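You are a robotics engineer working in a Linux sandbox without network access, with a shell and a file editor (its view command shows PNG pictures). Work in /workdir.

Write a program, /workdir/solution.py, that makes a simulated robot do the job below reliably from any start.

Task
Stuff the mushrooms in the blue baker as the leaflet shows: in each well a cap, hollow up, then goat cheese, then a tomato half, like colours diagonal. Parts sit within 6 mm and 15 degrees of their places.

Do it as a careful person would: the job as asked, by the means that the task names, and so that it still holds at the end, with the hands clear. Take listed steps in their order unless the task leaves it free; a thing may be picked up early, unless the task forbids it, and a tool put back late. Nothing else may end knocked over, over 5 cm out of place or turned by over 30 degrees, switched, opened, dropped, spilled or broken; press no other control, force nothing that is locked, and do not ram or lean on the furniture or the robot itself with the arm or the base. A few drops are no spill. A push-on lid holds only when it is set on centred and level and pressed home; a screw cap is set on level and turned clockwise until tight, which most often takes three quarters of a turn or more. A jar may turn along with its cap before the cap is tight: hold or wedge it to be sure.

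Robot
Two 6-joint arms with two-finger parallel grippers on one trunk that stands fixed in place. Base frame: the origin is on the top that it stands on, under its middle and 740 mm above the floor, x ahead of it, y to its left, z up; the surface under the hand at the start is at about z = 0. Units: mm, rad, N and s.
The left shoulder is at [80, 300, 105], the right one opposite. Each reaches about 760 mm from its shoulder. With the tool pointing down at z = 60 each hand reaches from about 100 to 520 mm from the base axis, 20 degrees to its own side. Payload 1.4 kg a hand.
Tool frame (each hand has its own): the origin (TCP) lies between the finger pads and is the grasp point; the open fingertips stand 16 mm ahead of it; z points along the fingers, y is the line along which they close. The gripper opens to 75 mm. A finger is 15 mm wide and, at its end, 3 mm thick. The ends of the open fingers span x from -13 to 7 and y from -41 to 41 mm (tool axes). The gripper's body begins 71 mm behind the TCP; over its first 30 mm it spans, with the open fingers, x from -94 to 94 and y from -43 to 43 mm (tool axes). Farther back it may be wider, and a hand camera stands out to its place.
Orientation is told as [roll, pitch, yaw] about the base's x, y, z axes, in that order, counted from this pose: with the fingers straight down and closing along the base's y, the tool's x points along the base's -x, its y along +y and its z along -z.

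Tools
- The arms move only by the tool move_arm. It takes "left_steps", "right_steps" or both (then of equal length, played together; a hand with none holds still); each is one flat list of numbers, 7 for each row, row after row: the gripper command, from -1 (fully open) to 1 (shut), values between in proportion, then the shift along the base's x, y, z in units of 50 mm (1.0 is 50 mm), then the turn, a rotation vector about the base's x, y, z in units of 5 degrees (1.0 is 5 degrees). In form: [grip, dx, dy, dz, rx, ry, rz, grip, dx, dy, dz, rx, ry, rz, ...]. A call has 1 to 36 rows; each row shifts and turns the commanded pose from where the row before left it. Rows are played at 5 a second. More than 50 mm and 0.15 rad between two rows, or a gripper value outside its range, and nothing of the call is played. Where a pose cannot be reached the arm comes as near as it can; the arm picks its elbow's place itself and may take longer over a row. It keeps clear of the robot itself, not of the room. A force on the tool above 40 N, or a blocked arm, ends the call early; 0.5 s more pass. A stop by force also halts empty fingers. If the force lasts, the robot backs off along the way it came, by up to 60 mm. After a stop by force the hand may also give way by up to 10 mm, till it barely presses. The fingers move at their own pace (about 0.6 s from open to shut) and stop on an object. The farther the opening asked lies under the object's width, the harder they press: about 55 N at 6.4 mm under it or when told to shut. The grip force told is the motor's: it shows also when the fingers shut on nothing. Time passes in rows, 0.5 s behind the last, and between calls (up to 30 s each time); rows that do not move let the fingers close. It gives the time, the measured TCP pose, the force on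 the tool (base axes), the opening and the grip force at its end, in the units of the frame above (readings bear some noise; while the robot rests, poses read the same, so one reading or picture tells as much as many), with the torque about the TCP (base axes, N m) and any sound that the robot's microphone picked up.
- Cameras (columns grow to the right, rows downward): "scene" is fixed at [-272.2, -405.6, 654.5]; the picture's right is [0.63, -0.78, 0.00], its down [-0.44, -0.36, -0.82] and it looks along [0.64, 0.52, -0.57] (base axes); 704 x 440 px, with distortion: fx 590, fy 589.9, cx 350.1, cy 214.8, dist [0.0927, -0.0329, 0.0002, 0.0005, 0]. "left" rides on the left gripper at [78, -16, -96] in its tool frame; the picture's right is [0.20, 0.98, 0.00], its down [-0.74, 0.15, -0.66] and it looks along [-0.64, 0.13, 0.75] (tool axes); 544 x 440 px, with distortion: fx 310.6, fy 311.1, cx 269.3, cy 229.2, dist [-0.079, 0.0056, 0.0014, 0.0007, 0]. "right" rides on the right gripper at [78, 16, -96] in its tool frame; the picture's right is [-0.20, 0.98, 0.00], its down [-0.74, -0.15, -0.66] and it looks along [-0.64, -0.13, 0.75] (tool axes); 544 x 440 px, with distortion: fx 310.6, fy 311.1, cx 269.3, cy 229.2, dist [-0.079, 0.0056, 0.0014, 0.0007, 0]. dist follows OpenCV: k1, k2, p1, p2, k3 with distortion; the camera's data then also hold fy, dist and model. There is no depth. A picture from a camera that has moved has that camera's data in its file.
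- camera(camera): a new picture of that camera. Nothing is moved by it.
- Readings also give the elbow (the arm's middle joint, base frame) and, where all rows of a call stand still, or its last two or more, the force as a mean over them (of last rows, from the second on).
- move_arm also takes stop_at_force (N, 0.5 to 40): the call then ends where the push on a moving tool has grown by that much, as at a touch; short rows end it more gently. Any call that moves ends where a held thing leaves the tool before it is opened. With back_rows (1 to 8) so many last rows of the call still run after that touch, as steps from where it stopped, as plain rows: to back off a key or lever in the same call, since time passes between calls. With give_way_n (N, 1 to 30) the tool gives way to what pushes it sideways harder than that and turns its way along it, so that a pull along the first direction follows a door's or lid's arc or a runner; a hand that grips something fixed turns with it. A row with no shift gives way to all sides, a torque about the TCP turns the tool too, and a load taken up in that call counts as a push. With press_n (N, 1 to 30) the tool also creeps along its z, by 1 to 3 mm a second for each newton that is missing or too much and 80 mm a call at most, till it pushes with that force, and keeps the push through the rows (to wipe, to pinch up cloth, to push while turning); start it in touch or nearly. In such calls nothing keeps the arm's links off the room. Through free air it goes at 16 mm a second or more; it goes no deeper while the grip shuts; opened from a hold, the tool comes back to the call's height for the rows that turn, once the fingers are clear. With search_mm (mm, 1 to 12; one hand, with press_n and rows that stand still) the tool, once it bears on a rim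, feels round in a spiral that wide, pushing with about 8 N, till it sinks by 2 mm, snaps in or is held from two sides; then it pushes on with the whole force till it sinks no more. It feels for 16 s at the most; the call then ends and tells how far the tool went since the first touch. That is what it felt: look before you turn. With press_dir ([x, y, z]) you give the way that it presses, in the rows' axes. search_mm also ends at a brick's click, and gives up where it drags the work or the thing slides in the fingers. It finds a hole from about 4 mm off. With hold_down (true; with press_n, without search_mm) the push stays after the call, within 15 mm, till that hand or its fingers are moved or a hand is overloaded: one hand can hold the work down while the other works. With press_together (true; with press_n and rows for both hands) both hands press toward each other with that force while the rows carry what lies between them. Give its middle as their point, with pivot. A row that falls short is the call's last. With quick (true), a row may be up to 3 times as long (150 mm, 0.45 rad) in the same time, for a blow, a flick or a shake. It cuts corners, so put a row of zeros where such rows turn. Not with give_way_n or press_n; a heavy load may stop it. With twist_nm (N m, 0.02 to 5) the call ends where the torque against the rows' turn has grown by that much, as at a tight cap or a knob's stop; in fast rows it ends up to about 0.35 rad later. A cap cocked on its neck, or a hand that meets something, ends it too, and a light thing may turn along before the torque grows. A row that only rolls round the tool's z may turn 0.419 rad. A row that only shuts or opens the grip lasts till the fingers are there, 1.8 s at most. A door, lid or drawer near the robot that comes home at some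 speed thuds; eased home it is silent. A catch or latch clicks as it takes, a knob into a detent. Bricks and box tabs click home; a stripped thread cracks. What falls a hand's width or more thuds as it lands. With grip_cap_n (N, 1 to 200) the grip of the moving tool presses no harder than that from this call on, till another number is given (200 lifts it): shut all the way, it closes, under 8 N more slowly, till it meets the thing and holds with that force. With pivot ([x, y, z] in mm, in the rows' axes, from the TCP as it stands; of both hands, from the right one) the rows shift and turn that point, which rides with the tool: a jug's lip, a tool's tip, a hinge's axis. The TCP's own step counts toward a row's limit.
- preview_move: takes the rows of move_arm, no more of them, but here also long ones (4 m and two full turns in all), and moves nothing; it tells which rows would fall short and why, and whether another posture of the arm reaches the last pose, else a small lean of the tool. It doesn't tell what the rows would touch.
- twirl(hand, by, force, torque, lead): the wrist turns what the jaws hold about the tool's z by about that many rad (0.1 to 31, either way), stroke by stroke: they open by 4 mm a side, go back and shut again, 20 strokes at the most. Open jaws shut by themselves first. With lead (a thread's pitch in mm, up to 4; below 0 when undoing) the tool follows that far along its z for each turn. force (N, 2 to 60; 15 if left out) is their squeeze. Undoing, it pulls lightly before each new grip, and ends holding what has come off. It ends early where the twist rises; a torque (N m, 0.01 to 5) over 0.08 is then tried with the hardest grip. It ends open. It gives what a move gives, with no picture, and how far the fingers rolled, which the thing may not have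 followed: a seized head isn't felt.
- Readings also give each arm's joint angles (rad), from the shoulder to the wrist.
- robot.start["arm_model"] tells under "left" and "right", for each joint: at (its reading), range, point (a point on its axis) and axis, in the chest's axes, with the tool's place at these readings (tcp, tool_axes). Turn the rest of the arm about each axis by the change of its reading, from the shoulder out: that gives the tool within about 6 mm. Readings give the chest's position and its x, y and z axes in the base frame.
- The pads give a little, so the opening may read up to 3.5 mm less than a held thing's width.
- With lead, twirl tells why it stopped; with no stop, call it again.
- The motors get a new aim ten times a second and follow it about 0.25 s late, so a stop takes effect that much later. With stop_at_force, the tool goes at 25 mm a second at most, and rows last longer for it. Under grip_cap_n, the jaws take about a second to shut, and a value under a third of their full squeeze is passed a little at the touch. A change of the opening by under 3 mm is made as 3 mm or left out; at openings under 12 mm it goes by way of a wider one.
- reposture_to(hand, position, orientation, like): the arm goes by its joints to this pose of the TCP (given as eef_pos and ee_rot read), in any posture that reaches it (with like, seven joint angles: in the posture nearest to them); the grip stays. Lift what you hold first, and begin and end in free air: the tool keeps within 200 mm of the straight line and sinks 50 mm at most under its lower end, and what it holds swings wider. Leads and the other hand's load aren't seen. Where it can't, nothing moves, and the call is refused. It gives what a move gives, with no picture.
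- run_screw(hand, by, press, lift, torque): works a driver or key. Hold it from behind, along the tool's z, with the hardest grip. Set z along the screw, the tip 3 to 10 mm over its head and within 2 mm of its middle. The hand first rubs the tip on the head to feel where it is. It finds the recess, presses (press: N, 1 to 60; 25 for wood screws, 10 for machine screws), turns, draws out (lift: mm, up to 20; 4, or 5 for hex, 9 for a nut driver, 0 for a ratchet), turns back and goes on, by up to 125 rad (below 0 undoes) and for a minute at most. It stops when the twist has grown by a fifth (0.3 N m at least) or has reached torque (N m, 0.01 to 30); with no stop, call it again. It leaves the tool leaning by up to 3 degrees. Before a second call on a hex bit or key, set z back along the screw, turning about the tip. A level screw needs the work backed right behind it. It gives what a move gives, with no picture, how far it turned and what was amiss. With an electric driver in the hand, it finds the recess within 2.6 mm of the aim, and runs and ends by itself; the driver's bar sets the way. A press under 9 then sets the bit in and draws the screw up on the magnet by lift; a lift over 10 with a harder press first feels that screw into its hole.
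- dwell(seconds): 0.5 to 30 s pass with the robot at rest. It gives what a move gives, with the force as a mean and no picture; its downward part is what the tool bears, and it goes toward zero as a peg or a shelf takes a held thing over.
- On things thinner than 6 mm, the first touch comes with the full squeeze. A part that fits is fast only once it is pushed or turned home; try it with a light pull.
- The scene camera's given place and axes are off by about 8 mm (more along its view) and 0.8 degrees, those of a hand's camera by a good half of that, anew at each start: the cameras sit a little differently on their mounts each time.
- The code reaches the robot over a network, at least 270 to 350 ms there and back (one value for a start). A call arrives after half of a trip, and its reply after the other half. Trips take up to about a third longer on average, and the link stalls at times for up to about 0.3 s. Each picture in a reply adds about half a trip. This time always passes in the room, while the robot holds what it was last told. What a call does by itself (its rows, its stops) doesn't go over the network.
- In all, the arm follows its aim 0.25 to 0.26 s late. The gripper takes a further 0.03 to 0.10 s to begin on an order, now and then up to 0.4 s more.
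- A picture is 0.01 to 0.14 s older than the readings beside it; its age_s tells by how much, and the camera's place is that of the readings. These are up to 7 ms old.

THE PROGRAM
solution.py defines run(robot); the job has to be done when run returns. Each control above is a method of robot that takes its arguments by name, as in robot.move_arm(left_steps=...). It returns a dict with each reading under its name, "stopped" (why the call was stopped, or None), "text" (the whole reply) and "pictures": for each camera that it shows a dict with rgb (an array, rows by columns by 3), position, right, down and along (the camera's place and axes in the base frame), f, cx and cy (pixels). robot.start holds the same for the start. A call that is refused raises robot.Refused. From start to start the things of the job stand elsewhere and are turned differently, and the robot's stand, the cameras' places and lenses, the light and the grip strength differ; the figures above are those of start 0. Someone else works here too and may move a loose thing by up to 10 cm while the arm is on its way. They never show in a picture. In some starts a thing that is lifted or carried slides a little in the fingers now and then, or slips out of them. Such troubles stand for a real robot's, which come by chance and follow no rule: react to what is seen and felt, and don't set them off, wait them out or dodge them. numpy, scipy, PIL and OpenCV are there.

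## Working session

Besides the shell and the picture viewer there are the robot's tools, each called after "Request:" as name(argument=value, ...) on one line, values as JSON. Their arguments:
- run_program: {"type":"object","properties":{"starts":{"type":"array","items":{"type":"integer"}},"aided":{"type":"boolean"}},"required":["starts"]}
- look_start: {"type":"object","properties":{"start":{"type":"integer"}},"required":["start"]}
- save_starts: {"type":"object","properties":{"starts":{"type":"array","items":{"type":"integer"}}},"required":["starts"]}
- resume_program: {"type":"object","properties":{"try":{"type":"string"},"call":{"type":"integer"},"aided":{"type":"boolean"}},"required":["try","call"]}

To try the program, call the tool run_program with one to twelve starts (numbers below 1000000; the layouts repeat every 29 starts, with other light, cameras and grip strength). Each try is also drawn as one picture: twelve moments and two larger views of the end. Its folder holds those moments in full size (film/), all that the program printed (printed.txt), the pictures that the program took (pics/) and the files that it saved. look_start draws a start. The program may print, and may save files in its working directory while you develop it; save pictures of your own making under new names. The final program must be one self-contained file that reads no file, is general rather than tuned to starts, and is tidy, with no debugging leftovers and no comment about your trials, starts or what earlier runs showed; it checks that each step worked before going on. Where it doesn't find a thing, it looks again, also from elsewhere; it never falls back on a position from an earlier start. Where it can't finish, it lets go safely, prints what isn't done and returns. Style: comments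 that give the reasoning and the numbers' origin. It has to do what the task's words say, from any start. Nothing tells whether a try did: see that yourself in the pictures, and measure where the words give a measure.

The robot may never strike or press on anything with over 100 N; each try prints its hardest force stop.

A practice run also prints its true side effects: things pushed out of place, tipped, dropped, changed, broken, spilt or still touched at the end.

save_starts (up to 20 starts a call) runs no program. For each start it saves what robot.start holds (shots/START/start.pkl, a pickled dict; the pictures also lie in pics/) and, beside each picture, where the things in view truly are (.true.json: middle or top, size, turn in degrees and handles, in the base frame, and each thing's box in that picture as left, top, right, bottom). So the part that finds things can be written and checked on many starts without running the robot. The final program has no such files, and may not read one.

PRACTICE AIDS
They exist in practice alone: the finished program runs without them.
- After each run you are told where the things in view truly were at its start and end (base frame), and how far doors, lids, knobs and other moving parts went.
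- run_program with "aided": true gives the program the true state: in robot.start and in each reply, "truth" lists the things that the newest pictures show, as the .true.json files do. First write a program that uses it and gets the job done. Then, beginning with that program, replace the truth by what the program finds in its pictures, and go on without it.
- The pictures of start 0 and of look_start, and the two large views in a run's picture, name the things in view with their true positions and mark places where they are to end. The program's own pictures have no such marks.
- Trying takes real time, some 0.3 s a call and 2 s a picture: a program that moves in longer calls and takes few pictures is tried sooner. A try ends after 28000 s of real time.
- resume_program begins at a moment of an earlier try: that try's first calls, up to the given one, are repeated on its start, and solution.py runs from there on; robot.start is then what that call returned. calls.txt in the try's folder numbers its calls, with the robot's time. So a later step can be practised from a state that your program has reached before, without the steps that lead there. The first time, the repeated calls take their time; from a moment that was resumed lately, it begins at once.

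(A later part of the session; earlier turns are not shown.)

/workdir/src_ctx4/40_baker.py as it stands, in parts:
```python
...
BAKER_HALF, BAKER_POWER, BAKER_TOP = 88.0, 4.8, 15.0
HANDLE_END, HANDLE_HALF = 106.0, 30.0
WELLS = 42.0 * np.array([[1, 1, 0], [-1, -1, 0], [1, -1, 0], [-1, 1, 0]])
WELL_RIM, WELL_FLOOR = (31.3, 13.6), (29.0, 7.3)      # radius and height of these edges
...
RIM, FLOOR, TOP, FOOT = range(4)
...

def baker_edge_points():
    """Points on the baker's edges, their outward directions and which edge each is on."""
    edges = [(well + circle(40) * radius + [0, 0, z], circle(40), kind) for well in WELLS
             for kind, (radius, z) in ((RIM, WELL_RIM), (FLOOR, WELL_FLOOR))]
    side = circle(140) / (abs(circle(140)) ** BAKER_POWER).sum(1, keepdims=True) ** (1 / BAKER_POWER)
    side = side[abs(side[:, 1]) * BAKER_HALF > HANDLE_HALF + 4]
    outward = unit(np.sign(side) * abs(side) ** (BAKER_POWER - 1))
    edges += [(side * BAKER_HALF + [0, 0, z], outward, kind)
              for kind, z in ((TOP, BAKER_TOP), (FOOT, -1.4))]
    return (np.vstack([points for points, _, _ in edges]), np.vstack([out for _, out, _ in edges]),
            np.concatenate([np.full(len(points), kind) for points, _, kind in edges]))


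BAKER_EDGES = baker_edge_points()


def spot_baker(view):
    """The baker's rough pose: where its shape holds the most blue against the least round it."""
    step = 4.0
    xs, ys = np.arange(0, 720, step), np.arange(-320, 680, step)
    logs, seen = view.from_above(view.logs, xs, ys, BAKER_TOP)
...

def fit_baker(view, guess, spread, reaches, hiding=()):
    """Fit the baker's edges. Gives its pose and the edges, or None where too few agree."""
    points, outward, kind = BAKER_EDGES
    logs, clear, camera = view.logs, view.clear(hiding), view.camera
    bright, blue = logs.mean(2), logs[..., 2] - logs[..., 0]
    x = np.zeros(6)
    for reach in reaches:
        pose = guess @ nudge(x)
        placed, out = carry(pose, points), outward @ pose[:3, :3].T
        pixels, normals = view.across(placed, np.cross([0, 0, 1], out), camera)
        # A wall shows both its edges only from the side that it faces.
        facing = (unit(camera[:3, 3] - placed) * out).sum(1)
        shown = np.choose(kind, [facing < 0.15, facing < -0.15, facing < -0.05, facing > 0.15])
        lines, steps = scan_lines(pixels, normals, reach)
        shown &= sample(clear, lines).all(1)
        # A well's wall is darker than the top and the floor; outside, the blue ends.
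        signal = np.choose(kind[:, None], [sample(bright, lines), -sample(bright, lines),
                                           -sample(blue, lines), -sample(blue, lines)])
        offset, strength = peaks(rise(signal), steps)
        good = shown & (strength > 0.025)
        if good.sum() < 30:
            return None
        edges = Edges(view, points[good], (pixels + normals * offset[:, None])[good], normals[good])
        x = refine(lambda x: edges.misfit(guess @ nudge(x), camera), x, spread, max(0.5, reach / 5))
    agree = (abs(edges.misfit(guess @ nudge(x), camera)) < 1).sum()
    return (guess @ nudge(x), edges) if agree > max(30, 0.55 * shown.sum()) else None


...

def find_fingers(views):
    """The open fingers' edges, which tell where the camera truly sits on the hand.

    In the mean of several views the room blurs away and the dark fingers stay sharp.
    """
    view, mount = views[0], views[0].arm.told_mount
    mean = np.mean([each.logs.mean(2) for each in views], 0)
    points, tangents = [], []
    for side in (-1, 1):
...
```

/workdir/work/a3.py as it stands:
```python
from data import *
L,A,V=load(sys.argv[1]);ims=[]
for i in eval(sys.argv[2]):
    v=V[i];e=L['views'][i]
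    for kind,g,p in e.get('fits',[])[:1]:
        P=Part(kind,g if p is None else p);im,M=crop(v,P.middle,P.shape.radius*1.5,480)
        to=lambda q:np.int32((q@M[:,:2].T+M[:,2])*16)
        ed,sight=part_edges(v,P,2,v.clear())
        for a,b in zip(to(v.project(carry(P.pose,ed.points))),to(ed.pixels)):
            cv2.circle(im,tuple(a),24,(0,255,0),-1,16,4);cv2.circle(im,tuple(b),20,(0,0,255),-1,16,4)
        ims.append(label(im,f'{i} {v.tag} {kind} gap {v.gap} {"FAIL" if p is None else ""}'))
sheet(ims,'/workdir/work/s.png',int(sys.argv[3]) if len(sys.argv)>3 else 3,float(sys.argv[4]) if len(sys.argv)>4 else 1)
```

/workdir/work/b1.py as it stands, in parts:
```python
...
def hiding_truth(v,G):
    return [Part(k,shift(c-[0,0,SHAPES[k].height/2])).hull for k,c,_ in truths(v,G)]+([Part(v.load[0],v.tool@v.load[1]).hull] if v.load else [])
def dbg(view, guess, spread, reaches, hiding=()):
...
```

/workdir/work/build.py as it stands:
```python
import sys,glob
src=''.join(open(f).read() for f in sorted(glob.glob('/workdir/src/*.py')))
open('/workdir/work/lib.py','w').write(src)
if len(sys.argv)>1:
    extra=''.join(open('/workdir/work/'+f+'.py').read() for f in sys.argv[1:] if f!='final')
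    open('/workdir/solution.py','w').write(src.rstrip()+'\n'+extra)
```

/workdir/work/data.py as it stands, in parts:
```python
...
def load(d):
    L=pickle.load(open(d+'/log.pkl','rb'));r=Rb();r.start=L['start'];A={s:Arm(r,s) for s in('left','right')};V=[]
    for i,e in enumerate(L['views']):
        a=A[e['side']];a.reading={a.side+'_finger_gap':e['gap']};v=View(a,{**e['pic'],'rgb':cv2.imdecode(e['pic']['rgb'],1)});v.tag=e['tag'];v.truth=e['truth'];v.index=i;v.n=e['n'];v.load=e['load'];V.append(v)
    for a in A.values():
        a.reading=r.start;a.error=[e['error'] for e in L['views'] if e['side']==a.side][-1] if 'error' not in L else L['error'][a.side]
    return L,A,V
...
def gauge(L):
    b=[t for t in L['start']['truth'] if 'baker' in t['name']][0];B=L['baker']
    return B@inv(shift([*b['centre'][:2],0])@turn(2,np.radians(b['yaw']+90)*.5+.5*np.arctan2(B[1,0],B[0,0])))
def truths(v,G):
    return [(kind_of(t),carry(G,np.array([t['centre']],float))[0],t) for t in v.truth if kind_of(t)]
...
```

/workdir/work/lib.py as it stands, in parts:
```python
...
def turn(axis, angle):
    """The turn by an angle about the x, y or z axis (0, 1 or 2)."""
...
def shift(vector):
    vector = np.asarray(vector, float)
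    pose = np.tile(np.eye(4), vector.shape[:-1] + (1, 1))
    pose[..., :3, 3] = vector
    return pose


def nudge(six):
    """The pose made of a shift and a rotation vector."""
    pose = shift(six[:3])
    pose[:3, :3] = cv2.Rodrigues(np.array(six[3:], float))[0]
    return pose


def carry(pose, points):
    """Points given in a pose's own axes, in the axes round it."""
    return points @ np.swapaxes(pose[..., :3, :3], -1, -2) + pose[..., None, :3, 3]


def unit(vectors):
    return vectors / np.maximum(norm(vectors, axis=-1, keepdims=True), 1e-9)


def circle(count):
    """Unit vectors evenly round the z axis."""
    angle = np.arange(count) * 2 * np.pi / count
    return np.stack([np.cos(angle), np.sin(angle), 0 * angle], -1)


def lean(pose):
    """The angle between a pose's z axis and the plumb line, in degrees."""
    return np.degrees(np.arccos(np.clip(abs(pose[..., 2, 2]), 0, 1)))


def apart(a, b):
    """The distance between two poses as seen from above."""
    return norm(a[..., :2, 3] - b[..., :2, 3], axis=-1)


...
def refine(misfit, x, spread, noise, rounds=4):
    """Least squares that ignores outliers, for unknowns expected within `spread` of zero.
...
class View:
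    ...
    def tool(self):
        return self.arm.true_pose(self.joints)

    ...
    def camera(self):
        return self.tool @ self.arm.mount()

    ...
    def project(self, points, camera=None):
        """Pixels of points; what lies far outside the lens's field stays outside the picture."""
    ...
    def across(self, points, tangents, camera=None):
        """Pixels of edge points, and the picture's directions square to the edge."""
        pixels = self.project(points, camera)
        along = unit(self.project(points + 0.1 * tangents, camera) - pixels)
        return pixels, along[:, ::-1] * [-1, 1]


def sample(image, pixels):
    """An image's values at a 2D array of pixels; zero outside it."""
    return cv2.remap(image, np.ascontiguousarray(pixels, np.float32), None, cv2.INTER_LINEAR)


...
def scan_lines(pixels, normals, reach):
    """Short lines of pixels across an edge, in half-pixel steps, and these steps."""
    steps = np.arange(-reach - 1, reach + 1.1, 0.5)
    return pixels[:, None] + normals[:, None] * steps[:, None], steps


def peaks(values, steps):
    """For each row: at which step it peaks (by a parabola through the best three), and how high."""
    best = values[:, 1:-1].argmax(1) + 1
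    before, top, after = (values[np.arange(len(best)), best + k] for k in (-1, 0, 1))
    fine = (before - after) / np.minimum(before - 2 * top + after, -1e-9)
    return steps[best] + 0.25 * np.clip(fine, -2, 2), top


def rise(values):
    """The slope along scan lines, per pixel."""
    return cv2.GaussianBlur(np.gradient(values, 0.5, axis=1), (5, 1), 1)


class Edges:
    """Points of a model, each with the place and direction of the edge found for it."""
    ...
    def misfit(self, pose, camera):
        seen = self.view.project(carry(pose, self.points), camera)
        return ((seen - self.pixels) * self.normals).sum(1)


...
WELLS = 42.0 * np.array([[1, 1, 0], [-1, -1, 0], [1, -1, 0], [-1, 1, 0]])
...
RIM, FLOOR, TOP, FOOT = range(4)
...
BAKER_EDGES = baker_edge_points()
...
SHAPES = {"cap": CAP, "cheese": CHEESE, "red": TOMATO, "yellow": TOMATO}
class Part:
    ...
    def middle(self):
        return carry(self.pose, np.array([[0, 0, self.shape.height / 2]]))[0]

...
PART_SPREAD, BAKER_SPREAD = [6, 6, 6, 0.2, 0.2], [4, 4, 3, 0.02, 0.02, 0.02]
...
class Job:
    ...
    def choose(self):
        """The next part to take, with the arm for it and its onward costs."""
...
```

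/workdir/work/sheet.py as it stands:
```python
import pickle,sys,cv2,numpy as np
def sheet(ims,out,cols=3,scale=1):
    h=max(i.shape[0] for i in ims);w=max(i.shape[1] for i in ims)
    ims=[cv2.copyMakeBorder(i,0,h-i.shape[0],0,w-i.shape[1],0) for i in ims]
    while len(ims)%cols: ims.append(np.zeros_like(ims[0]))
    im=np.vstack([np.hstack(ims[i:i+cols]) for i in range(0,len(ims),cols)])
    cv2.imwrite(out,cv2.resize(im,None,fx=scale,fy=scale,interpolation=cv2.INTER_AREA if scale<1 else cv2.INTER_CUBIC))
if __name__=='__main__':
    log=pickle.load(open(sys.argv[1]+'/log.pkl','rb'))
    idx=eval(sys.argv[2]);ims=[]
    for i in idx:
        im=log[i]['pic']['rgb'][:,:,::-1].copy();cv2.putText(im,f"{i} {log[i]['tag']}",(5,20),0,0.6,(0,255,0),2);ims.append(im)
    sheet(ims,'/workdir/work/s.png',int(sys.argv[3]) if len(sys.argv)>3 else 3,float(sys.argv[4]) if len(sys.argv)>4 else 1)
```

View /workdir/work/s.png

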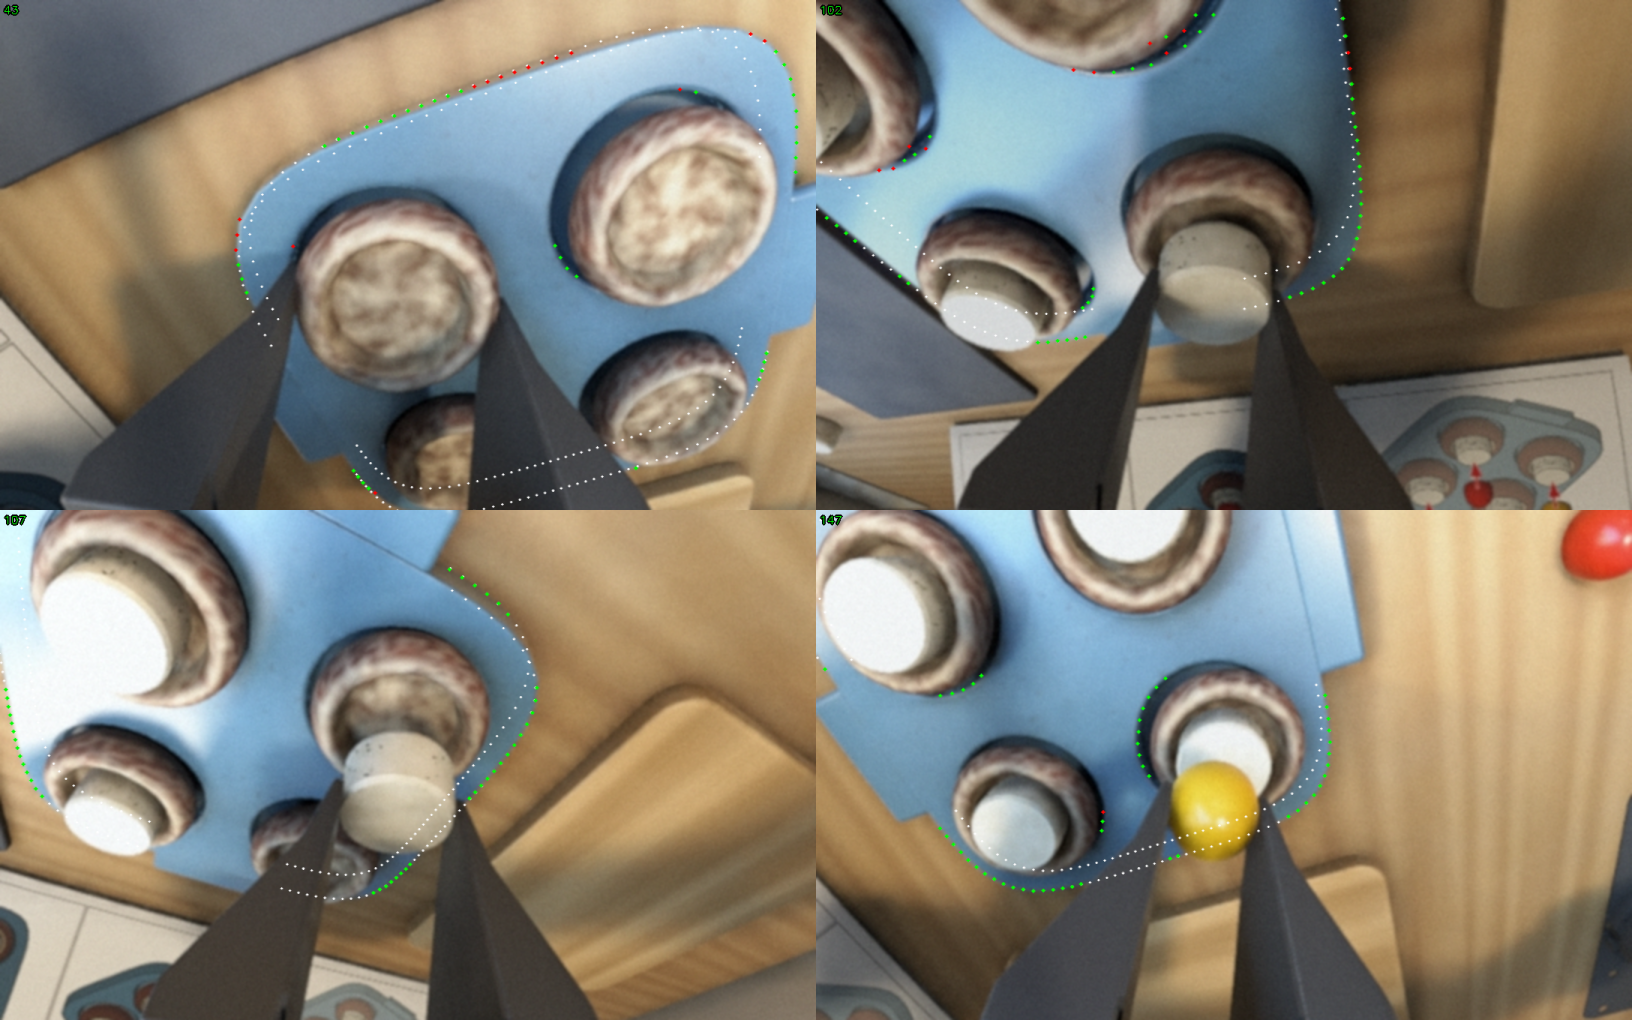

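```bash
cd /workdir/work && cat > b2.py <<'EOF'
from b1 import *
import io,contextlib
rows=[]
def measure(v,P,pts,out,sig,clear,name):
    cam=v.camera;placed=carry(P,pts);o=out@P[:3,:3].T
    pix,nor=v.across(placed,np.cross([0,0,1],o),cam);lines,steps=scan_lines(pix,nor,7)
    ok=sample(clear,lines).all(1);off,st=peaks(rise(sample(sig,lines)),steps)
    dr=((v.project(placed+o)-pix)*nor).sum(1);dz=((v.project(placed+[0,0,1])-pix)*nor).sum(1)
    facing=(unit(cam[:3,3]-placed)*o).sum(1)
    for i in np.where(ok&(st>.04))[0]: rows.append((name,facing[i],off[i],dr[i],dz[i],*pts[i]))
for d in ['018_start3','018_start26','011_start14','010_start33','010_start38','010_start41']:
    L,A,V=load('../runs/'+d);G=gauge(L)
    for v in V[:160]:
        h=hiding_truth(v,G)
        if norm(v.camera[:3,3]-L['baker'][:3,3])>330: continue
        with contextlib.redirect_stdout(io.StringIO()):
            try: P,e,m=dbg(v,L['baker'],BAKER_SPREAD,(10,8,6,4,3,2),h)
            except Exception: continue
        if (m<1).sum()<75: continue
        clear=v.clear(h);blue=v.logs[...,0]-v.logs[...,2]
        y=np.linspace(-25,25,10);x=np.linspace(93,103,4)
        for s in(-1,1):
            measure(v,P,np.c_[0*y+106*s,y,0*y+12],np.tile([s,0,0.],(10,1)),blue,clear,'end')
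            for t in(-1,1): measure(v,P,np.c_[x*s,0*x+30*t,0*x+12],np.tile([0,t,0.],(4,1)),blue,clear,'side')
        k=BAKER_EDGES[2]==TOP;measure(v,P,BAKER_EDGES[0][k]-[0,0,7],BAKER_EDGES[1][k],blue,clear,'body')
        for w in WELLS:
            full=any(k=='cap' and norm(c[:2]-carry(P,w[None])[0,:2])<8 and c[2]<22 for k,c,_ in truths(v,G))
            lines=0
            measure(v,P,w+circle(40)*31.3+[0,0,13.6],circle(40),v.logs.mean(2),np.ones_like(clear) if 0 else clear,'rimfull' if full else 'rim')
pickle.dump(rows,open('b2.pkl','wb'))
from scipy.optimize import least_squares
for name in('end','side','body','rim','rimfull'):
    R=np.array([r[1:] for r in rows if r[0]==name])
    for lo,hi in((-1,-.5),(-.5,-.25),(-.25,-.05),(-.05,.15),(.15,.35),(.35,1),(-1,-.05),(.15,1)):
        r=R[(R[:,0]>lo)&(R[:,0]<hi)]
        if len(r)<20: continue
        f=least_squares(lambda p:r[:,1]-r[:,2]*p[0]-r[:,3]*p[1],[0,0],loss='cauchy',f_scale=.7)
        print(name,lo,hi,len(r),'dr %.1f dz %.1f'%tuple(f.x),'in1px %.2f'%(abs(f.fun)<1).mean(),'median mm %.1f'%np.median(r[:,1]/r[:,2]))
EOF
python3 b2.py
```

```text
end -1 -0.5 517 dr -1.1 dz 2.1 in1px 0.98 median mm 0.4
end -0.5 -0.25 512 dr -0.5 dz 1.3 in1px 0.99 median mm 0.1
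end -0.25 -0.05 311 dr -0.1 dz -0.0 in1px 0.95 median mm -0.1
end -0.05 0.15 104 dr -0.1 dz -2.9 in1px 0.86 median mm -0.1
end 0.15 0.35 44 dr 3.5 dz 4.8 in1px 0.61 median mm 1.8
end -1 -0.05 1340 dr -0.4 dz 1.2 in1px 0.98 median mm 0.1
end 0.15 1 53 dr 3.8 dz 5.6 in1px 0.64 median mm 1.7
side -1 -0.5 50 dr -0.9 dz 1.6 in1px 1.00 median mm 0.4
side -0.5 -0.25 287 dr -0.5 dz 1.3 in1px 0.95 median mm 0.1
side -0.25 -0.05 356 dr -0.0 dz -0.2 in1px 0.97 median mm -0.0
side -0.05 0.15 257 dr -0.0 dz -0.8 in1px 0.92 median mm -0.0
side 0.15 0.35 170 dr 0.4 dz 1.0 in1px 0.95 median mm 0.2
side 0.35 1 38 dr -1.0 dz -4.5 in1px 0.74 median mm 1.7
side -1 -0.05 693 dr -0.2 dz 0.7 in1px 0.96 median mm 0.0
side 0.15 1 208 dr -0.7 dz -3.8 in1px 0.83 median mm 0.3
body -1 -0.5 1738 dr 0.1 dz 7.1 in1px 0.95 median mm 5.5
body -0.5 -0.25 2894 dr 0.0 dz 7.2 in1px 0.99 median mm 3.3
body -0.25 -0.05 1468 dr 0.2 dz 6.7 in1px 0.98 median mm 1.5
body -0.05 0.15 804 dr 0.2 dz 5.4 in1px 0.89 median mm 0.2
body 0.15 0.35 179 dr -0.3 dz 2.4 in1px 0.51 median mm -0.5
body 0.35 1 129 dr -16.8 dz -26.5 in1px 0.34 median mm 5.2
body -1 -0.05 6100 dr 0.1 dz 7.0 in1px 0.97 median mm 3.4
body 0.15 1 308 dr 0.0 dz 3.9 in1px 0.34 median mm -0.4
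rim -1 -0.5 1139 dr 0.0 dz -0.2 in1px 0.90 median mm -0.2
rim -0.5 -0.25 2349 dr -0.0 dz -0.2 in1px 0.95 median mm -0.1
rim -0.25 -0.05 2067 dr 0.0 dz -0.2 in1px 0.95 median mm 0.0
rim -0.05 0.15 2032 dr 0.1 dz -0.8 in1px 0.97 median mm 0.1
rim 0.15 0.35 1348 dr 0.3 dz -0.1 in1px 0.86 median mm 0.3
rim 0.35 1 654 dr 0.5 dz 0.5 in1px 0.83 median mm 0.2
rim -1 -0.05 5555 dr 0.0 dz -0.2 in1px 0.94 median mm -0.1
rim 0.15 1 2002 dr 0.4 dz 0.3 in1px 0.85 median mm 0.3
```

```bash
cd /workdir && python3 - <<'EOF'
s=open('src/40_baker.py').read()
a=s.index('def baker_edge_points'); b=s.index('BAKER_EDGES = ')
s=s[:a]+'''def baker_edge_points():
    """Points on the baker's edges, their outward directions and which edge each is on."""
    edges = [(well + circle(48) * radius + [0, 0, z], circle(48), kind) for well in WELLS
             for kind, (radius, z) in ((RIM, WELL_RIM), (FLOOR, WELL_FLOOR))]
    side = circle(160)
    side = side / (abs(side) ** BAKER_POWER).sum(1, keepdims=True) ** (1 / BAKER_POWER)
    side = side[abs(side[:, 1]) * BAKER_HALF > HANDLE_HALF + 4]
    outward = unit(np.sign(side) * abs(side) ** (BAKER_POWER - 1))
    edges += [(side * BAKER_HALF + [0, 0, z], outward, kind)
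              for kind, z in ((TOP, BAKER_TOP), (FOOT, -1.4))]
    end = np.linspace([HANDLE_END, 3, HANDLE_TOP], [HANDLE_END, HANDLE_HALF - 3, HANDLE_TOP], 7)
    flank = np.linspace([92, HANDLE_HALF, HANDLE_TOP], [HANDLE_END - 3, HANDLE_HALF, HANDLE_TOP], 4)
    for mirror in np.sign(WELLS) + [0, 0, 1]:
        edges += [(points * mirror, np.tile(out * mirror, (len(points), 1)), TOP)
                  for points, out in ((end, [1, 0, 0]), (flank, [0, 1, 0]))]
    return (np.vstack([points for points, _, _ in edges]), np.vstack([out for _, out, _ in edges]),
            np.concatenate([np.full(len(points), kind) for points, _, kind in edges]))


'''+s[b:]
s=s.replace("HANDLE_END, HANDLE_HALF = 106.0, 30.0","HANDLE_END, HANDLE_HALF, HANDLE_TOP = 106.0, 30.0, 12.0")
a=s.index('def fit_baker'); b=s.index('def find_fingers')
s=s[:a]+'''def fit_baker(view, guess, spread, hiding=(), filling=()):
    """Fit the baker's edges. Gives its pose and the edges, or None where too few agree.

    `hiding` and `filling` are the hulls of things about it, and in it (in its axes).
    """
    points, outward, kind = BAKER_EDGES
    logs, camera, x = view.logs, view.camera, np.zeros(6)
    bright, blue = logs.mean(2), logs[..., 2] - logs[..., 0]
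    for reach in (12, 10, 8, 6, 4, 3, 2):
        pose = guess @ nudge(x)
        placed, out = carry(pose, points), outward @ pose[:3, :3].T
        pixels, normals = view.across(placed, np.cross([0, 0, 1], out), camera)
        lines, steps = scan_lines(pixels, normals, reach)
        clear = sample(view.clear([*hiding, *(carry(pose, hull) for hull in filling)]), lines)
        # A wall shows its foot only from the side that it faces.
        facing = (unit(camera[:3, 3] - placed) * out).sum(1)
        shown = np.choose(kind, [facing < 0.6, facing < -0.15, facing < 0.1, facing > 0.15])
        shown &= clear[:, abs(steps) <= 1].all(1)
        # A well's wall is darker than the top and the floor; outside, the blue ends.
        signal = np.choose(kind[:, None], [sample(bright, lines), -sample(bright, lines),
                                           -sample(blue, lines), -sample(blue, lines)])
        offset, strength = peaks(rise(signal) * clear, steps)
        good = shown & (strength > 0.025)
        if good.sum() < 30:
            return None
        edges = Edges(view, points[good], (pixels + normals * offset[:, None])[good], normals[good])
        x = refine(lambda x: edges.misfit(guess @ nudge(x), camera), x, spread, max(0.5, reach / 5))
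    agree = (abs(edges.misfit(guess @ nudge(x), camera)) < 1).sum()
    return (guess @ nudge(x), edges) if agree > max(30, 0.55 * shown.sum()) else None


def find_baker(view, hiding=(), filling=()):
    """Find and fit the baker in a view whose camera may be off by some degrees."""
    guess = spot_baker(view)
    spread = [15, 15, 15, 0.06, 0.06, 0.06]
    return None if guess is None else fit_baker(view, guess, spread, hiding, filling)


'''+s[b:]
open('src/40_baker.py','w').write(s)
EOF
python3 work/build.py; cd work; cat > a2.py <<'EOF'
from data import *
def true_baker(t,B):
    return shift([*t['centre'][:2],0])@turn(2,np.radians(t['yaw']+90))
def baker_fit(v,L,G):
    b=[t for t in v.truth if 'baker' in t['name']]
    if not b: return None,None
    TB=true_baker(b[0],0)
    if (G@TB)[:2,0]@L['baker'][:2,0]<0: TB=TB@turn(2,np.pi)
    hide=[Part(k,inv(TB)@shift(c-[0,0,SHAPES[k].height/2])).hull for k,c,_ in truths(v,np.eye(4))]
    return TB,fit_baker(v,G@TB,[4,4,3,.02,.02,.02],[Part(v.load[0],v.tool@v.load[1]).hull] if v.load else [],hide)
def rows(d,sel):
  L,A,V=load(d);G=gauge(L)
  for v,e in zip(V,L['views']):
    if v.index not in sel: continue
    for kind,g,p in e.get('fits',[]):
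        if p is None or apart(L['baker'],p)>110: continue
        P=Part(kind,p);T=[t for t in truths(v,np.eye(4)) if t[0]==kind]
        TB,f=baker_fit(v,L,G)
        if not T or TB is None: continue
        if f is None: print(v.index,'NO BAKER');continue
        rel=carry(inv(f[0]),P.middle[None])[0]
        t=min(T,key=lambda t:norm(carry(inv(TB),t[1][None])[0]-rel));tr=carry(inv(TB),t[1][None])[0]
        err=rel-tr;c=v.camera[:3,3];s=unit(P.middle-c);w=WELLS[norm(WELLS[:,:2]-tr[:2],axis=1).argmin()]
        print(v.index,v.tag[:4],kind,'held' if v.load else 'free','err',err,'sight %.1f'%(err@s),'lean %.0f/%d'%(lean(P.pose),t[2]['tilt']),'true',tr-w,'bak',(inv(G@TB)@f[0])[:3,3],'%.1f'%lean(f[0]),len(f[1].points),'sl %.0f'%np.degrees(np.arccos(-s[2])))
if __name__=='__main__': rows(sys.argv[1],eval(sys.argv[2]))
EOF
python3 a2.py ../runs/018_start3 "range(165)" | sed 's/\[ */[/g; s/  */ /g'
```

```text
24 deli cap held err [0.6 1. -1.4] sight 1.8 lean 2/0 true [-3. 2. 59.] bak [0.4 0.4 0.2] 0.2 192 sl 35
25 deli cap held err [1. 1. -1.6] sight 2.1 lean 2/0 true [-3. -2. 25.] bak [0.9 0.8 0.5] 0.5 193 sl 35
26 deli cap free err [-0.1 -1.2 1.4] sight -1.8 lean 1/0 true [-1. -2. 18.] bak [1.2 2.1 0.9] 0.5 200 sl 26
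30 deli cap held err [1. 0.4 -0.8] sight 1.3 lean 1/1 true [-2. 3. 56.] bak [0.4 0.2 -0.8] 0.5 193 sl 35
31 deli cap held err [0.8 0.2 -0.3] sight 0.6 lean 1/0 true [-4. -1. 26.] bak [1.7 0.4 -0.5] 0.5 184 sl 35
32 deli cap free err [0.7 -0. 1. ] sight -0.7 lean 2/0 true [-3. 0. 18.] bak [1.6 1.5 -0.5] 0.3 230 sl 26
36 deli cap held err [-0. -0.1 -1.1] sight 0.9 lean 1/1 true [-1. -2. 55.] bak [0.8 -1. 0.6] 0.6 172 sl 35
37 deli cap held err [0.2 -0.2 -1.3] sight 1.2 lean 1/1 true [-2. 0. 25.] bak [1.9 0.2 0.8] 0.7 155 sl 34
38 deli cap free err [-0.3 0.2 0.8] sight -0.9 lean 1/0 true [-2. 2. 18.] bak [0.9 0.5 0.7] 0.6 192 sl 25
42 deli cap held err [-0.2 -0.2 -1.6] sight 1.3 lean 2/3 true [2. 4. 59.] bak [0. 0.2 1.2] 0.9 160 sl 30
43 deli cap held err [0.7 0.1 -1.1] sight 1.1 lean 2/3 true [-3. -2. 28.] bak [0.9 1.3 1.1] 0.5 126 sl 30
45 deli cap held err [0.2 0.7 -1.1] sight 1.3 lean 1/1 true [-2. 0. 56.] bak [0.3 0.2 1. ] 0.7 170 sl 27
46 deli cap held err [0.5 -0. -1.4] sight 1.3 lean 1/1 true [-4. 0. 26.] bak [1.5 1.4 1. ] 0.5 110 sl 28
48 deli cap held err [-0.1 0.5 -1.3] sight 1.4 lean 1/1 true [-5. 0. 58.] bak [0.3 -0. 0.9] 0.8 175 sl 27
49 deli cap held err [-0.2 -0.1 -1.7] sight 1.4 lean 1/1 true [-1. -1. 25.] bak [1.3 1.2 1.2] 0.7 111 sl 27
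51 deli cap held err [0.6 0.7 -1. ] sight 1.2 lean 1/1 true [-4. 1. 58.] bak [0.2 -0.1 0.9] 0.8 178 sl 27
52 deli cap held err [-0.1 0.4 -1.6] sight 1.6 lean 0/1 true [-2. -1. 26.] bak [0.9 0.6 1. ] 0.6 114 sl 27
57 pick cap free err [1.1 -0.9 -0. ] sight 0.5 lean 31/31 true [-37. -24. 34.] bak [2.3 0.5 0.9] 0.9 163 sl 61
58 pick cap free err [0.5 -1.1 0.4] sight -0.1 lean 32/31 true [-37. -24. 34.] bak [4.1 1.8 0.7] 0.6 125 sl 69
59 deli cap held err [1.4 -0.9 -1.6] sight 2.3 lean 3/1 true [-3. 1. 59.] bak [2.2 0.2 0.7] 0.6 109 sl 38
60 deli cap held err [0.9 -0.7 -1.6] sight 1.9 lean 2/1 true [-2. 1. 25.] bak [2.6 0.2 1. ] 0.6 107 sl 38
62 pick cap free err [0.9 0.2 -0.2] sight 0.8 lean 11/11 true [-34. -41. 30.] bak [1.5 0.9 0.9] 0.4 166 sl 44
63 pick cap free err [1.1 0.5 -0.6] sight 1.3 lean 11/11 true [-34. -41. 30.] bak [3.1 1.7 0.8] 0.2 137 sl 53
64 deli cap held err [2.3 -2.3 -2.8] sight 4.2 lean 0/2 true [-4. -2. 59.] bak [1.8 -1. 0.7] 0.6 116 sl 43
65 deli cap held err [2.4 -2.3 -2.7] sight 4.3 lean 1/2 true [-3. 1. 27.] bak [2. -2.3 0.2] 0.6 100 sl 43
67 deli cap held err [1.9 2.3 -3.9] sight 4.7 lean 6/3 true [1. -4. 59.] bak [-0.1 1.4 1.7] 0.4 153 sl 42
68 deli cap held err [1.7 3. -5.2] sight 6.2 lean 3/3 true [-5. 2. 29.] bak [1.9 3. 1.1] 0.5 134 sl 42
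69 deli cap free err [0.5 -0.4 -1.6] sight 1.2 lean 1/0 true [-2. -3. 18.] bak [-0.1 2.4 1.6] 0.7 156 sl 30
71 insp cap free err [0.6 -0.8 1. ] sight -1.0 lean 2/0 true [0. 1. 18.] bak [0.3 1.1 0.5] 0.0 213 sl 5
71 insp cap free err [-0.1 -0.4 -0.9] sight 0.9 lean 2/0 true [-2. 2. 18.] bak [0.3 1.1 0.5] 0.0 213 sl 22
71 insp cap free err [0.6 -1. -2.4] sight 2.6 lean 1/0 true [-2. -3. 18.] bak [0.3 1.1 0.5] 0.0 213 sl 16
71 insp cap free err [0.9 0.6 -0.3] sight 0.1 lean 1/0 true [-4. 0. 18.] bak [0.3 1.1 0.5] 0.0 213 sl 17
73 pick cap free err [0.6 -0.1 -1.8] sight 1.7 lean 1/0 true [-2. -3. 18.] bak [0.2 1.1 1.3] 0.9 127 sl 26
74 pick cap free err [0.7 0.5 -1.9] sight 2.0 lean 1/0 true [-2. -3. 18.] bak [1. 0.5 1.9] 0.9 93 sl 35
75 deli cap held err [-0.9 0.8 -1. ] sight 1.1 lean 1/1 true [-3. -2. 55.] bak [1.5 1.8 1.5] 0.7 163 sl 35
76 deli cap held err [1.1 2.4 -4.3] sight 5.0 lean 3/1 true [0. 1. 28.] bak [1.9 2. 1.1] 0.7 120 sl 35
78 deli cap held err [0.5 2.3 -3.9] sight 4.6 lean 1/3 true [-3. 2. 65.] bak [0.2 0.6 1.2] 0.7 153 sl 33
79 deli cap held err [0.1 1.4 -3.1] sight 3.3 lean 2/3 true [-1. -3. 30.] bak [0.2 0.9 1.3] 0.5 131 sl 33
80 deli cap free err [0.5 -0.4 -1.3] sight 1.1 lean 1/0 true [-2. 0. 18.] bak [0.3 2.3 1.6] 0.7 160 sl 24
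83 insp cap free err [0.8 -0.9 0.9] sight -1.0 lean 3/0 true [0. 1. 18.] bak [0.4 1. 0.4] 0.0 206 sl 5
83 insp cap free err [-0.1 -0.3 -0.7] sight 0.8 lean 2/0 true [-2. 2. 18.] bak [0.4 1. 0.4] 0.0 206 sl 22
83 insp cap free err [0.6 -0.8 -1.1] sight 1.3 lean 1/0 true [-2. 0. 18.] bak [0.4 1. 0.4] 0.0 206 sl 16
83 insp cap free err [1.2 0.5 0.6] sight -0.9 lean 2/0 true [-4. 0. 18.] bak [0.4 1. 0.4] 0.0 206 sl 18
87 deli cheese held err [-0. -0.5 -0.2] sight 0.0 lean 2/1 true [-1. 0. 52.] bak [0.4 0.1 1.5] 0.8 190 sl 19
88 deli cheese held err [0.4 -1.6 0.1] sight -0.6 lean 1/1 true [-2. 0. 44.] bak [1. 1.1 1.2] 0.6 180 sl 19
89 deli cheese free err [-0.9 -1.8 2.9] sight -3.2 lean 2/0 true [-1. 1. 31.] bak [0.6 1.2 1.2] 0.9 201 sl 11
93 deli cheese held err [2.5 0.1 -1.4] sight 2.9 lean 0/0 true [-6. 0. 59.] bak [4. 0.4 1.4] 0.7 107 sl 67
94 deli cheese held err [1.7 0.4 -1.8] sight 2.3 lean 0/1 true [-3. 1. 47.] bak [3.9 0.2 1. ] 0.8 110 sl 67
95 deli cheese free err [1.1 0.2 -1.3] sight 1.7 lean 1/0 true [-3. -1. 31.] bak [3.4 -0.3 0.9] 0.6 130 sl 56
101 deli cheese held err [-2.2 0.8 0.3] sight -2.0 lean 4/1 true [-4. -1. 61.] bak [2.4 -0.3 0.7] 0.5 113 sl 48
102 deli cheese held err [-3.2 0.4 1.9] sight -3.6 lean 3/0 true [1. 0. 41.] bak [2.8 -0.1 1.3] 0.8 105 sl 48
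104 deli cheese held err [-3.1 -1. 2.1] sight -3.8 lean 1/3 true [-3. 1. 56.] bak [2.3 -0. -0.6] 0.2 117 sl 45
105 deli cheese held err [-3.7 -0.7 2.2] sight -4.2 lean 1/3 true [1. -1. 41.] bak [3.8 1.5 -0.5] 0.2 110 sl 45
107 deli cheese held err [-3.3 -0.9 2.3] sight -4.0 lean 1/3 true [-1. 2. 54.] bak [2.4 0.3 -0.6] 0.2 108 sl 45
109 deli cheese held err [-1.5 -3.7 2.6] sight -4.6 lean 0/2 true [-4. 1. 52.] bak [2.5 2.6 0.6] 0.8 111 sl 45
111 deli cheese held err [-4.2 -1.8 3. ] sight -5.3 lean 1/2 true [2. -1. 59.] bak [2.2 0.1 -0.4] 0.2 120 sl 45
112 deli cheese held err [-4.2 -0.7 2.9] sight -5.0 lean 0/2 true [1. 1. 40.] bak [3.7 1.4 -0.3] 0.2 108 sl 45
114 deli cheese held err [-4.3 -0.4 2.1] sight -4.5 lean 1/3 true [-1. 3. 51.] bak [2.2 -0.4 0.1] 0.0 112 sl 44
116 deli cheese held err [-1.7 -4.1 2.3] sight -4.7 lean 1/2 true [-2. 2. 54.] bak [1. 1.5 0.6] 0.8 108 sl 45
118 deli cheese held err [-3.7 1.1 1.5] sight -3.8 lean 2/3 true [-2. -1. 55.] bak [2.2 -0.6 0.9] 0.2 113 sl 45
119 deli cheese held err [-4.1 0.9 2.5] sight -4.7 lean 1/3 true [3. -1. 41.] bak [2.8 -0.1 0.4] 0.0 116 sl 45
120 deli cheese free err [-1.2 0.6 -0.4] sight -0.4 lean 4/0 true [-3. 1. 31.] bak [1.8 -0.3 0.8] 0.4 113 sl 37
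139 deli cheese held err [1.1 -0.7 2.4] sight -2.6 lean 4/1 true [0. -1. 57.] bak [-1.2 2.3 2.1] 1.5 176 sl 10
140 deli cheese held err [0.8 0.6 2. ] sight -1.9 lean 9/1 true [0. 1. 40.] bak [-1.1 2.1 1.9] 1.6 149 sl 11
141 deli cheese free err [1.4 0.3 1.9] sight -1.9 lean 9/0 true [-2. 0. 31.] bak [-0.9 2.4 1.7] 1.3 182 sl 5
143 insp cheese free err [1.2 0.3 2.2] sight -2.1 lean 7/0 true [-2. 0. 31.] bak [-0.5 -0.6 0.6] 0.1 170 sl 4
143 insp cheese free err [0.5 1.8 2. ] sight -2.5 lean 6/0 true [-3. -1. 31.] bak [-0.5 -0.6 0.6] 0.1 170 sl 25
143 insp cheese free err [-0.7 2.1 3.3] sight -3.8 lean 2/0 true [-1. 1. 31.] bak [-0.5 -0.6 0.6] 0.1 170 sl 18
143 insp cheese free err [2.3 0.3 2.6] sight -3.2 lean 3/0 true [-3. 1. 31.] bak [-0.5 -0.6 0.6] 0.1 170 sl 18
147 deli yellow held err [1. 0.2 -1.1] sight 1.2 lean 2/0 true [0. -3. 80.] bak [0.9 1.4 -0. ] 0.8 134 sl 29
149 deli yellow held err [0.2 -0.2 -1.6] sight 1.4 lean 0/3 true [1. -3. 81.] bak [0. 0.3 -0.2] 0.8 136 sl 26
151 deli yellow held err [-0.2 -0.3 -2. ] sight 1.7 lean 1/4 true [-1. 0. 75.] bak [-0. -0.2 1.2] 0.9 190 sl 25
152 deli yellow held err [-0.3 -0.5 -1.4] sight 1.1 lean 1/4 true [-2. 1. 61.] bak [0.7 0.7 1.1] 0.8 182 sl 26
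153 deli yellow free err [-0.2 -0.6 -2. ] sight 1.7 lean 3/0 true [-2. 1. 52.] bak [0.6 1.2 1.4] 0.9 198 sl 17
157 deli red held err [-0.1 0.5 -0.5] sight 0.6 lean 1/1 true [-4. -4. 80.] bak [1.6 1.7 0.4] 0.8 136 sl 37
159 deli red held err [0.9 0.3 -0.7] sight 1.1 lean 1/1 true [-2. 0. 78.] bak [0.6 -0. 0.3] 0.1 133 sl 36
160 deli red held err [-0. -0.1 -0.5] sight 0.4 lean 1/1 true [-1. 0. 60.] bak [2. 1.1 0.3] 0.2 130 sl 36
161 deli red free err [0.1 -0. -0.6] sight 0.6 lean 2/0 true [-1. 2. 52.] bak [1.1 1.6 0.6] 0.2 131 sl 25
```

```bash
cd /workdir/work && cat > c1.py <<'EOF'
from data import *
L,A,V=load(sys.argv[1]);lo,hi=int(sys.argv[2]),int(sys.argv[3]);side=sys.argv[4] if len(sys.argv)>4 else 'left'
a=A[side];G=gauge(L)
for n,name,k,o in L['calls']:
    if not lo<=n<=hi: continue
    if name=='camera':
        v=[v for v in V if v.n==n][0];t=min(truths(v,G),key=lambda t:norm(t[1]-v.tool[:3,3]))
        print(n,'view',v.index,'tool',v.tool[:3,3],'part',t[1],'in tool',carry(inv(v.tool),t[1][None])[0])
    elif side+'_steps' in k:
        r=np.reshape(k[side+'_steps'],(-1,7));a.reading=o
        print(n,name[:4],len(r),'cmd',r[:,1:4].sum(0)*50,'pose',a.pose[:3,3],'gap',a.gap,'f',o[side+'_finger_force'],'F',np.array(o[side+'_ft_force']))
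EOF
python3 c1.py ../runs/018_start3 90 105;  python3 c1.py ../runs/018_start3 118 133
```

```text
90 move 4 cmd [ 1.2 -0.4 37. ] pose [179.1 231.   75.6] gap 57.1 f 1.0 F [-0.3  1.9 -3.4]
91 move 6 cmd [ 101.6 -121.5   -4.6] pose [280.5 115.3  70.6] gap 57.1 f 1.7 F [-4.8  3.5 -2.2]
92 view 30 tool [280.8 114.3  69.7] part [277.5 113.1  56. ] in tool [ 3.3  0.6 13.8]
93 move 4 cmd [  0.4  -4.2 -30.8] pose [283.3 107.3  43.4] gap 57.1 f 0.7 F [0.3 0.8 0.8]
94 move 1 cmd [-2.2  3.6 -3. ] pose [280.6 111.4  38.3] gap 57.1 f 1.0 F [ 2.  -2.7  0.2]
95 move 1 cmd [ 0.6 -0.5  1.4] pose [280.8 110.2  40.1] gap 57.1 f 0.7 F [ 1.8 -1.5 -0.4]
96 view 31 tool [279.9 110.4  39.8] part [275.5 109.1  26. ] in tool [ 4.4  1.2 13.8]
97 move 1 cmd [ 1.9  1.  -0. ] pose [281.1 110.8  39.9] gap 57.1 f 1.9 F [-0.2 -0.6 -0.4]
98 move 1 cmd [1.6 0.4 0.2] pose [282.7 111.3  40.8] gap 57.1 f 0.8 F [ 1.  -2.7 -0.3]
99 move 2 cmd [-0.  -0.1 -5.5] pose [284.3 108.9  38.6] gap 57.1 f 1.2 F [-3.3  2.4  0.6]
100 move 1 cmd [-1.7  2.3 -3. ] pose [282.6 112.   34.1] gap 57.1 f 1.1 F [ 1.  -0.5  0.8]
101 move 1 cmd [ 0.1 -0.7 -1.4] pose [282.4 111.8  32. ] gap 57.1 f 0.9 F [-1.1  1.2  1. ]
102 move 1 cmd [0. 0. 0.] pose [282.9 111.5  31.9] gap 67.2 f 0.1 F [ 0.7 -1.1  0.5]
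103 move 3 cmd [ 0.2 -0.1 15. ] pose [283.3 111.6  44.4] gap 67.2 f 0.1 F [-0.7 -0.2 -1.2]
104 move 4 cmd [ 0.6 -0.2 34.9] pose [282.3 112.9  79.2] gap 67.2 f 0.0 F [-0.4 -0.5 -1.7]
105 view 32 tool [281.7 112.9  78.8] part [276.5 110.1  18. ] in tool [ 5.5  0.2 60.8]
118 move 15 cmd [-166.  -371.7   -8.1] pose [281.   22.4  75.1] gap 56.4 f 1.6 F [ 3.8 -3.8  0.1]
119 view 36 tool [280.6  22.5  74.1] part [278.7  24.1  55. ] in tool [ 2.4  0.4 19.1]
120 move 4 cmd [ -0.4   2.4 -29.8] pose [280.8  24.6  46.5] gap 56.4 f 1.5 F [ 0.2 -0.8  0.4]
121 move 1 cmd [-0.  -0.1 -1.2] pose [278.6  25.3  44.1] gap 56.4 f 1.9 F [-3.3  4.3 -0.8]
122 move 1 cmd [ 2.2 -0.8  1.1] pose [281.6  24.5  43.7] gap 56.4 f 1.6 F [-0.9  1.1 -0.7]
123 move 1 cmd [-0.8  0.   1.6] pose [280.9  25.1  44.4] gap 56.4 f 1.6 F [-0.7  0.8 -1.9]
124 view 37 tool [280.7  25.3  44.2] part [277.7  26.1  25. ] in tool [ 3.  -0.9 19.2]
125 move 1 cmd [1.5 0.6 0. ] pose [282.6  25.   46.3] gap 56.4 f 1.8 F [-1.   0.6 -0.2]
126 move 1 cmd [-0.2  0.7 -1.9] pose [283.3  24.9  45.6] gap 56.4 f 1.2 F [ 0.2 -1.6  1. ]
127 move 1 cmd [-0.9  0.8 -1.1] pose [282.4  26.2  44.2] gap 56.4 f 1.2 F [ 0.1 -1.3 -0.3]
128 move 1 cmd [ 0.1 -0.4 -2.2] pose [282.6  25.9  42.6] gap 56.4 f 1.4 F [ 1.2 -1.8  0.8]
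129 move 2 cmd [-0.2 -0.1 -3.1] pose [281.5  26.7  38.6] gap 56.4 f 1.4 F [-1.2  1.8 -0.8]
130 move 1 cmd [0. 0. 0.] pose [281.5  26.6  38.3] gap 67.2 f 0.0 F [-0.8  0.7 -1. ]
131 move 3 cmd [ 0.1 -0.1 15. ] pose [281.2  27.8  48.6] gap 67.2 f 0.1 F [-2.7  3.4 -2.4]
132 move 4 cmd [ 0.5 -0.9 35. ] pose [281.8  26.6  83.5] gap 67.2 f 0.0 F [-1.4 -0.7 -0.6]
133 view 38 tool [281.7  26.5  83.2] part [277.7  28.1  18. ] in tool [ 3.4 -1.2 65.2]
```

```bash
cd /workdir/work && python3 a3.py ../runs/018_start3 "[86,89,92,100,105,123,129,130,131,138,140,143]" 4 0.8; python3 - <<'EOF'
import pickle
L=pickle.load(open('/workdir/runs/018_start3/log.pkl','rb'))
print([list(o) for n,name,k,o in L['calls'] if name=='camera'][0])
EOF
```

```text
['stopped', 'taken']
```

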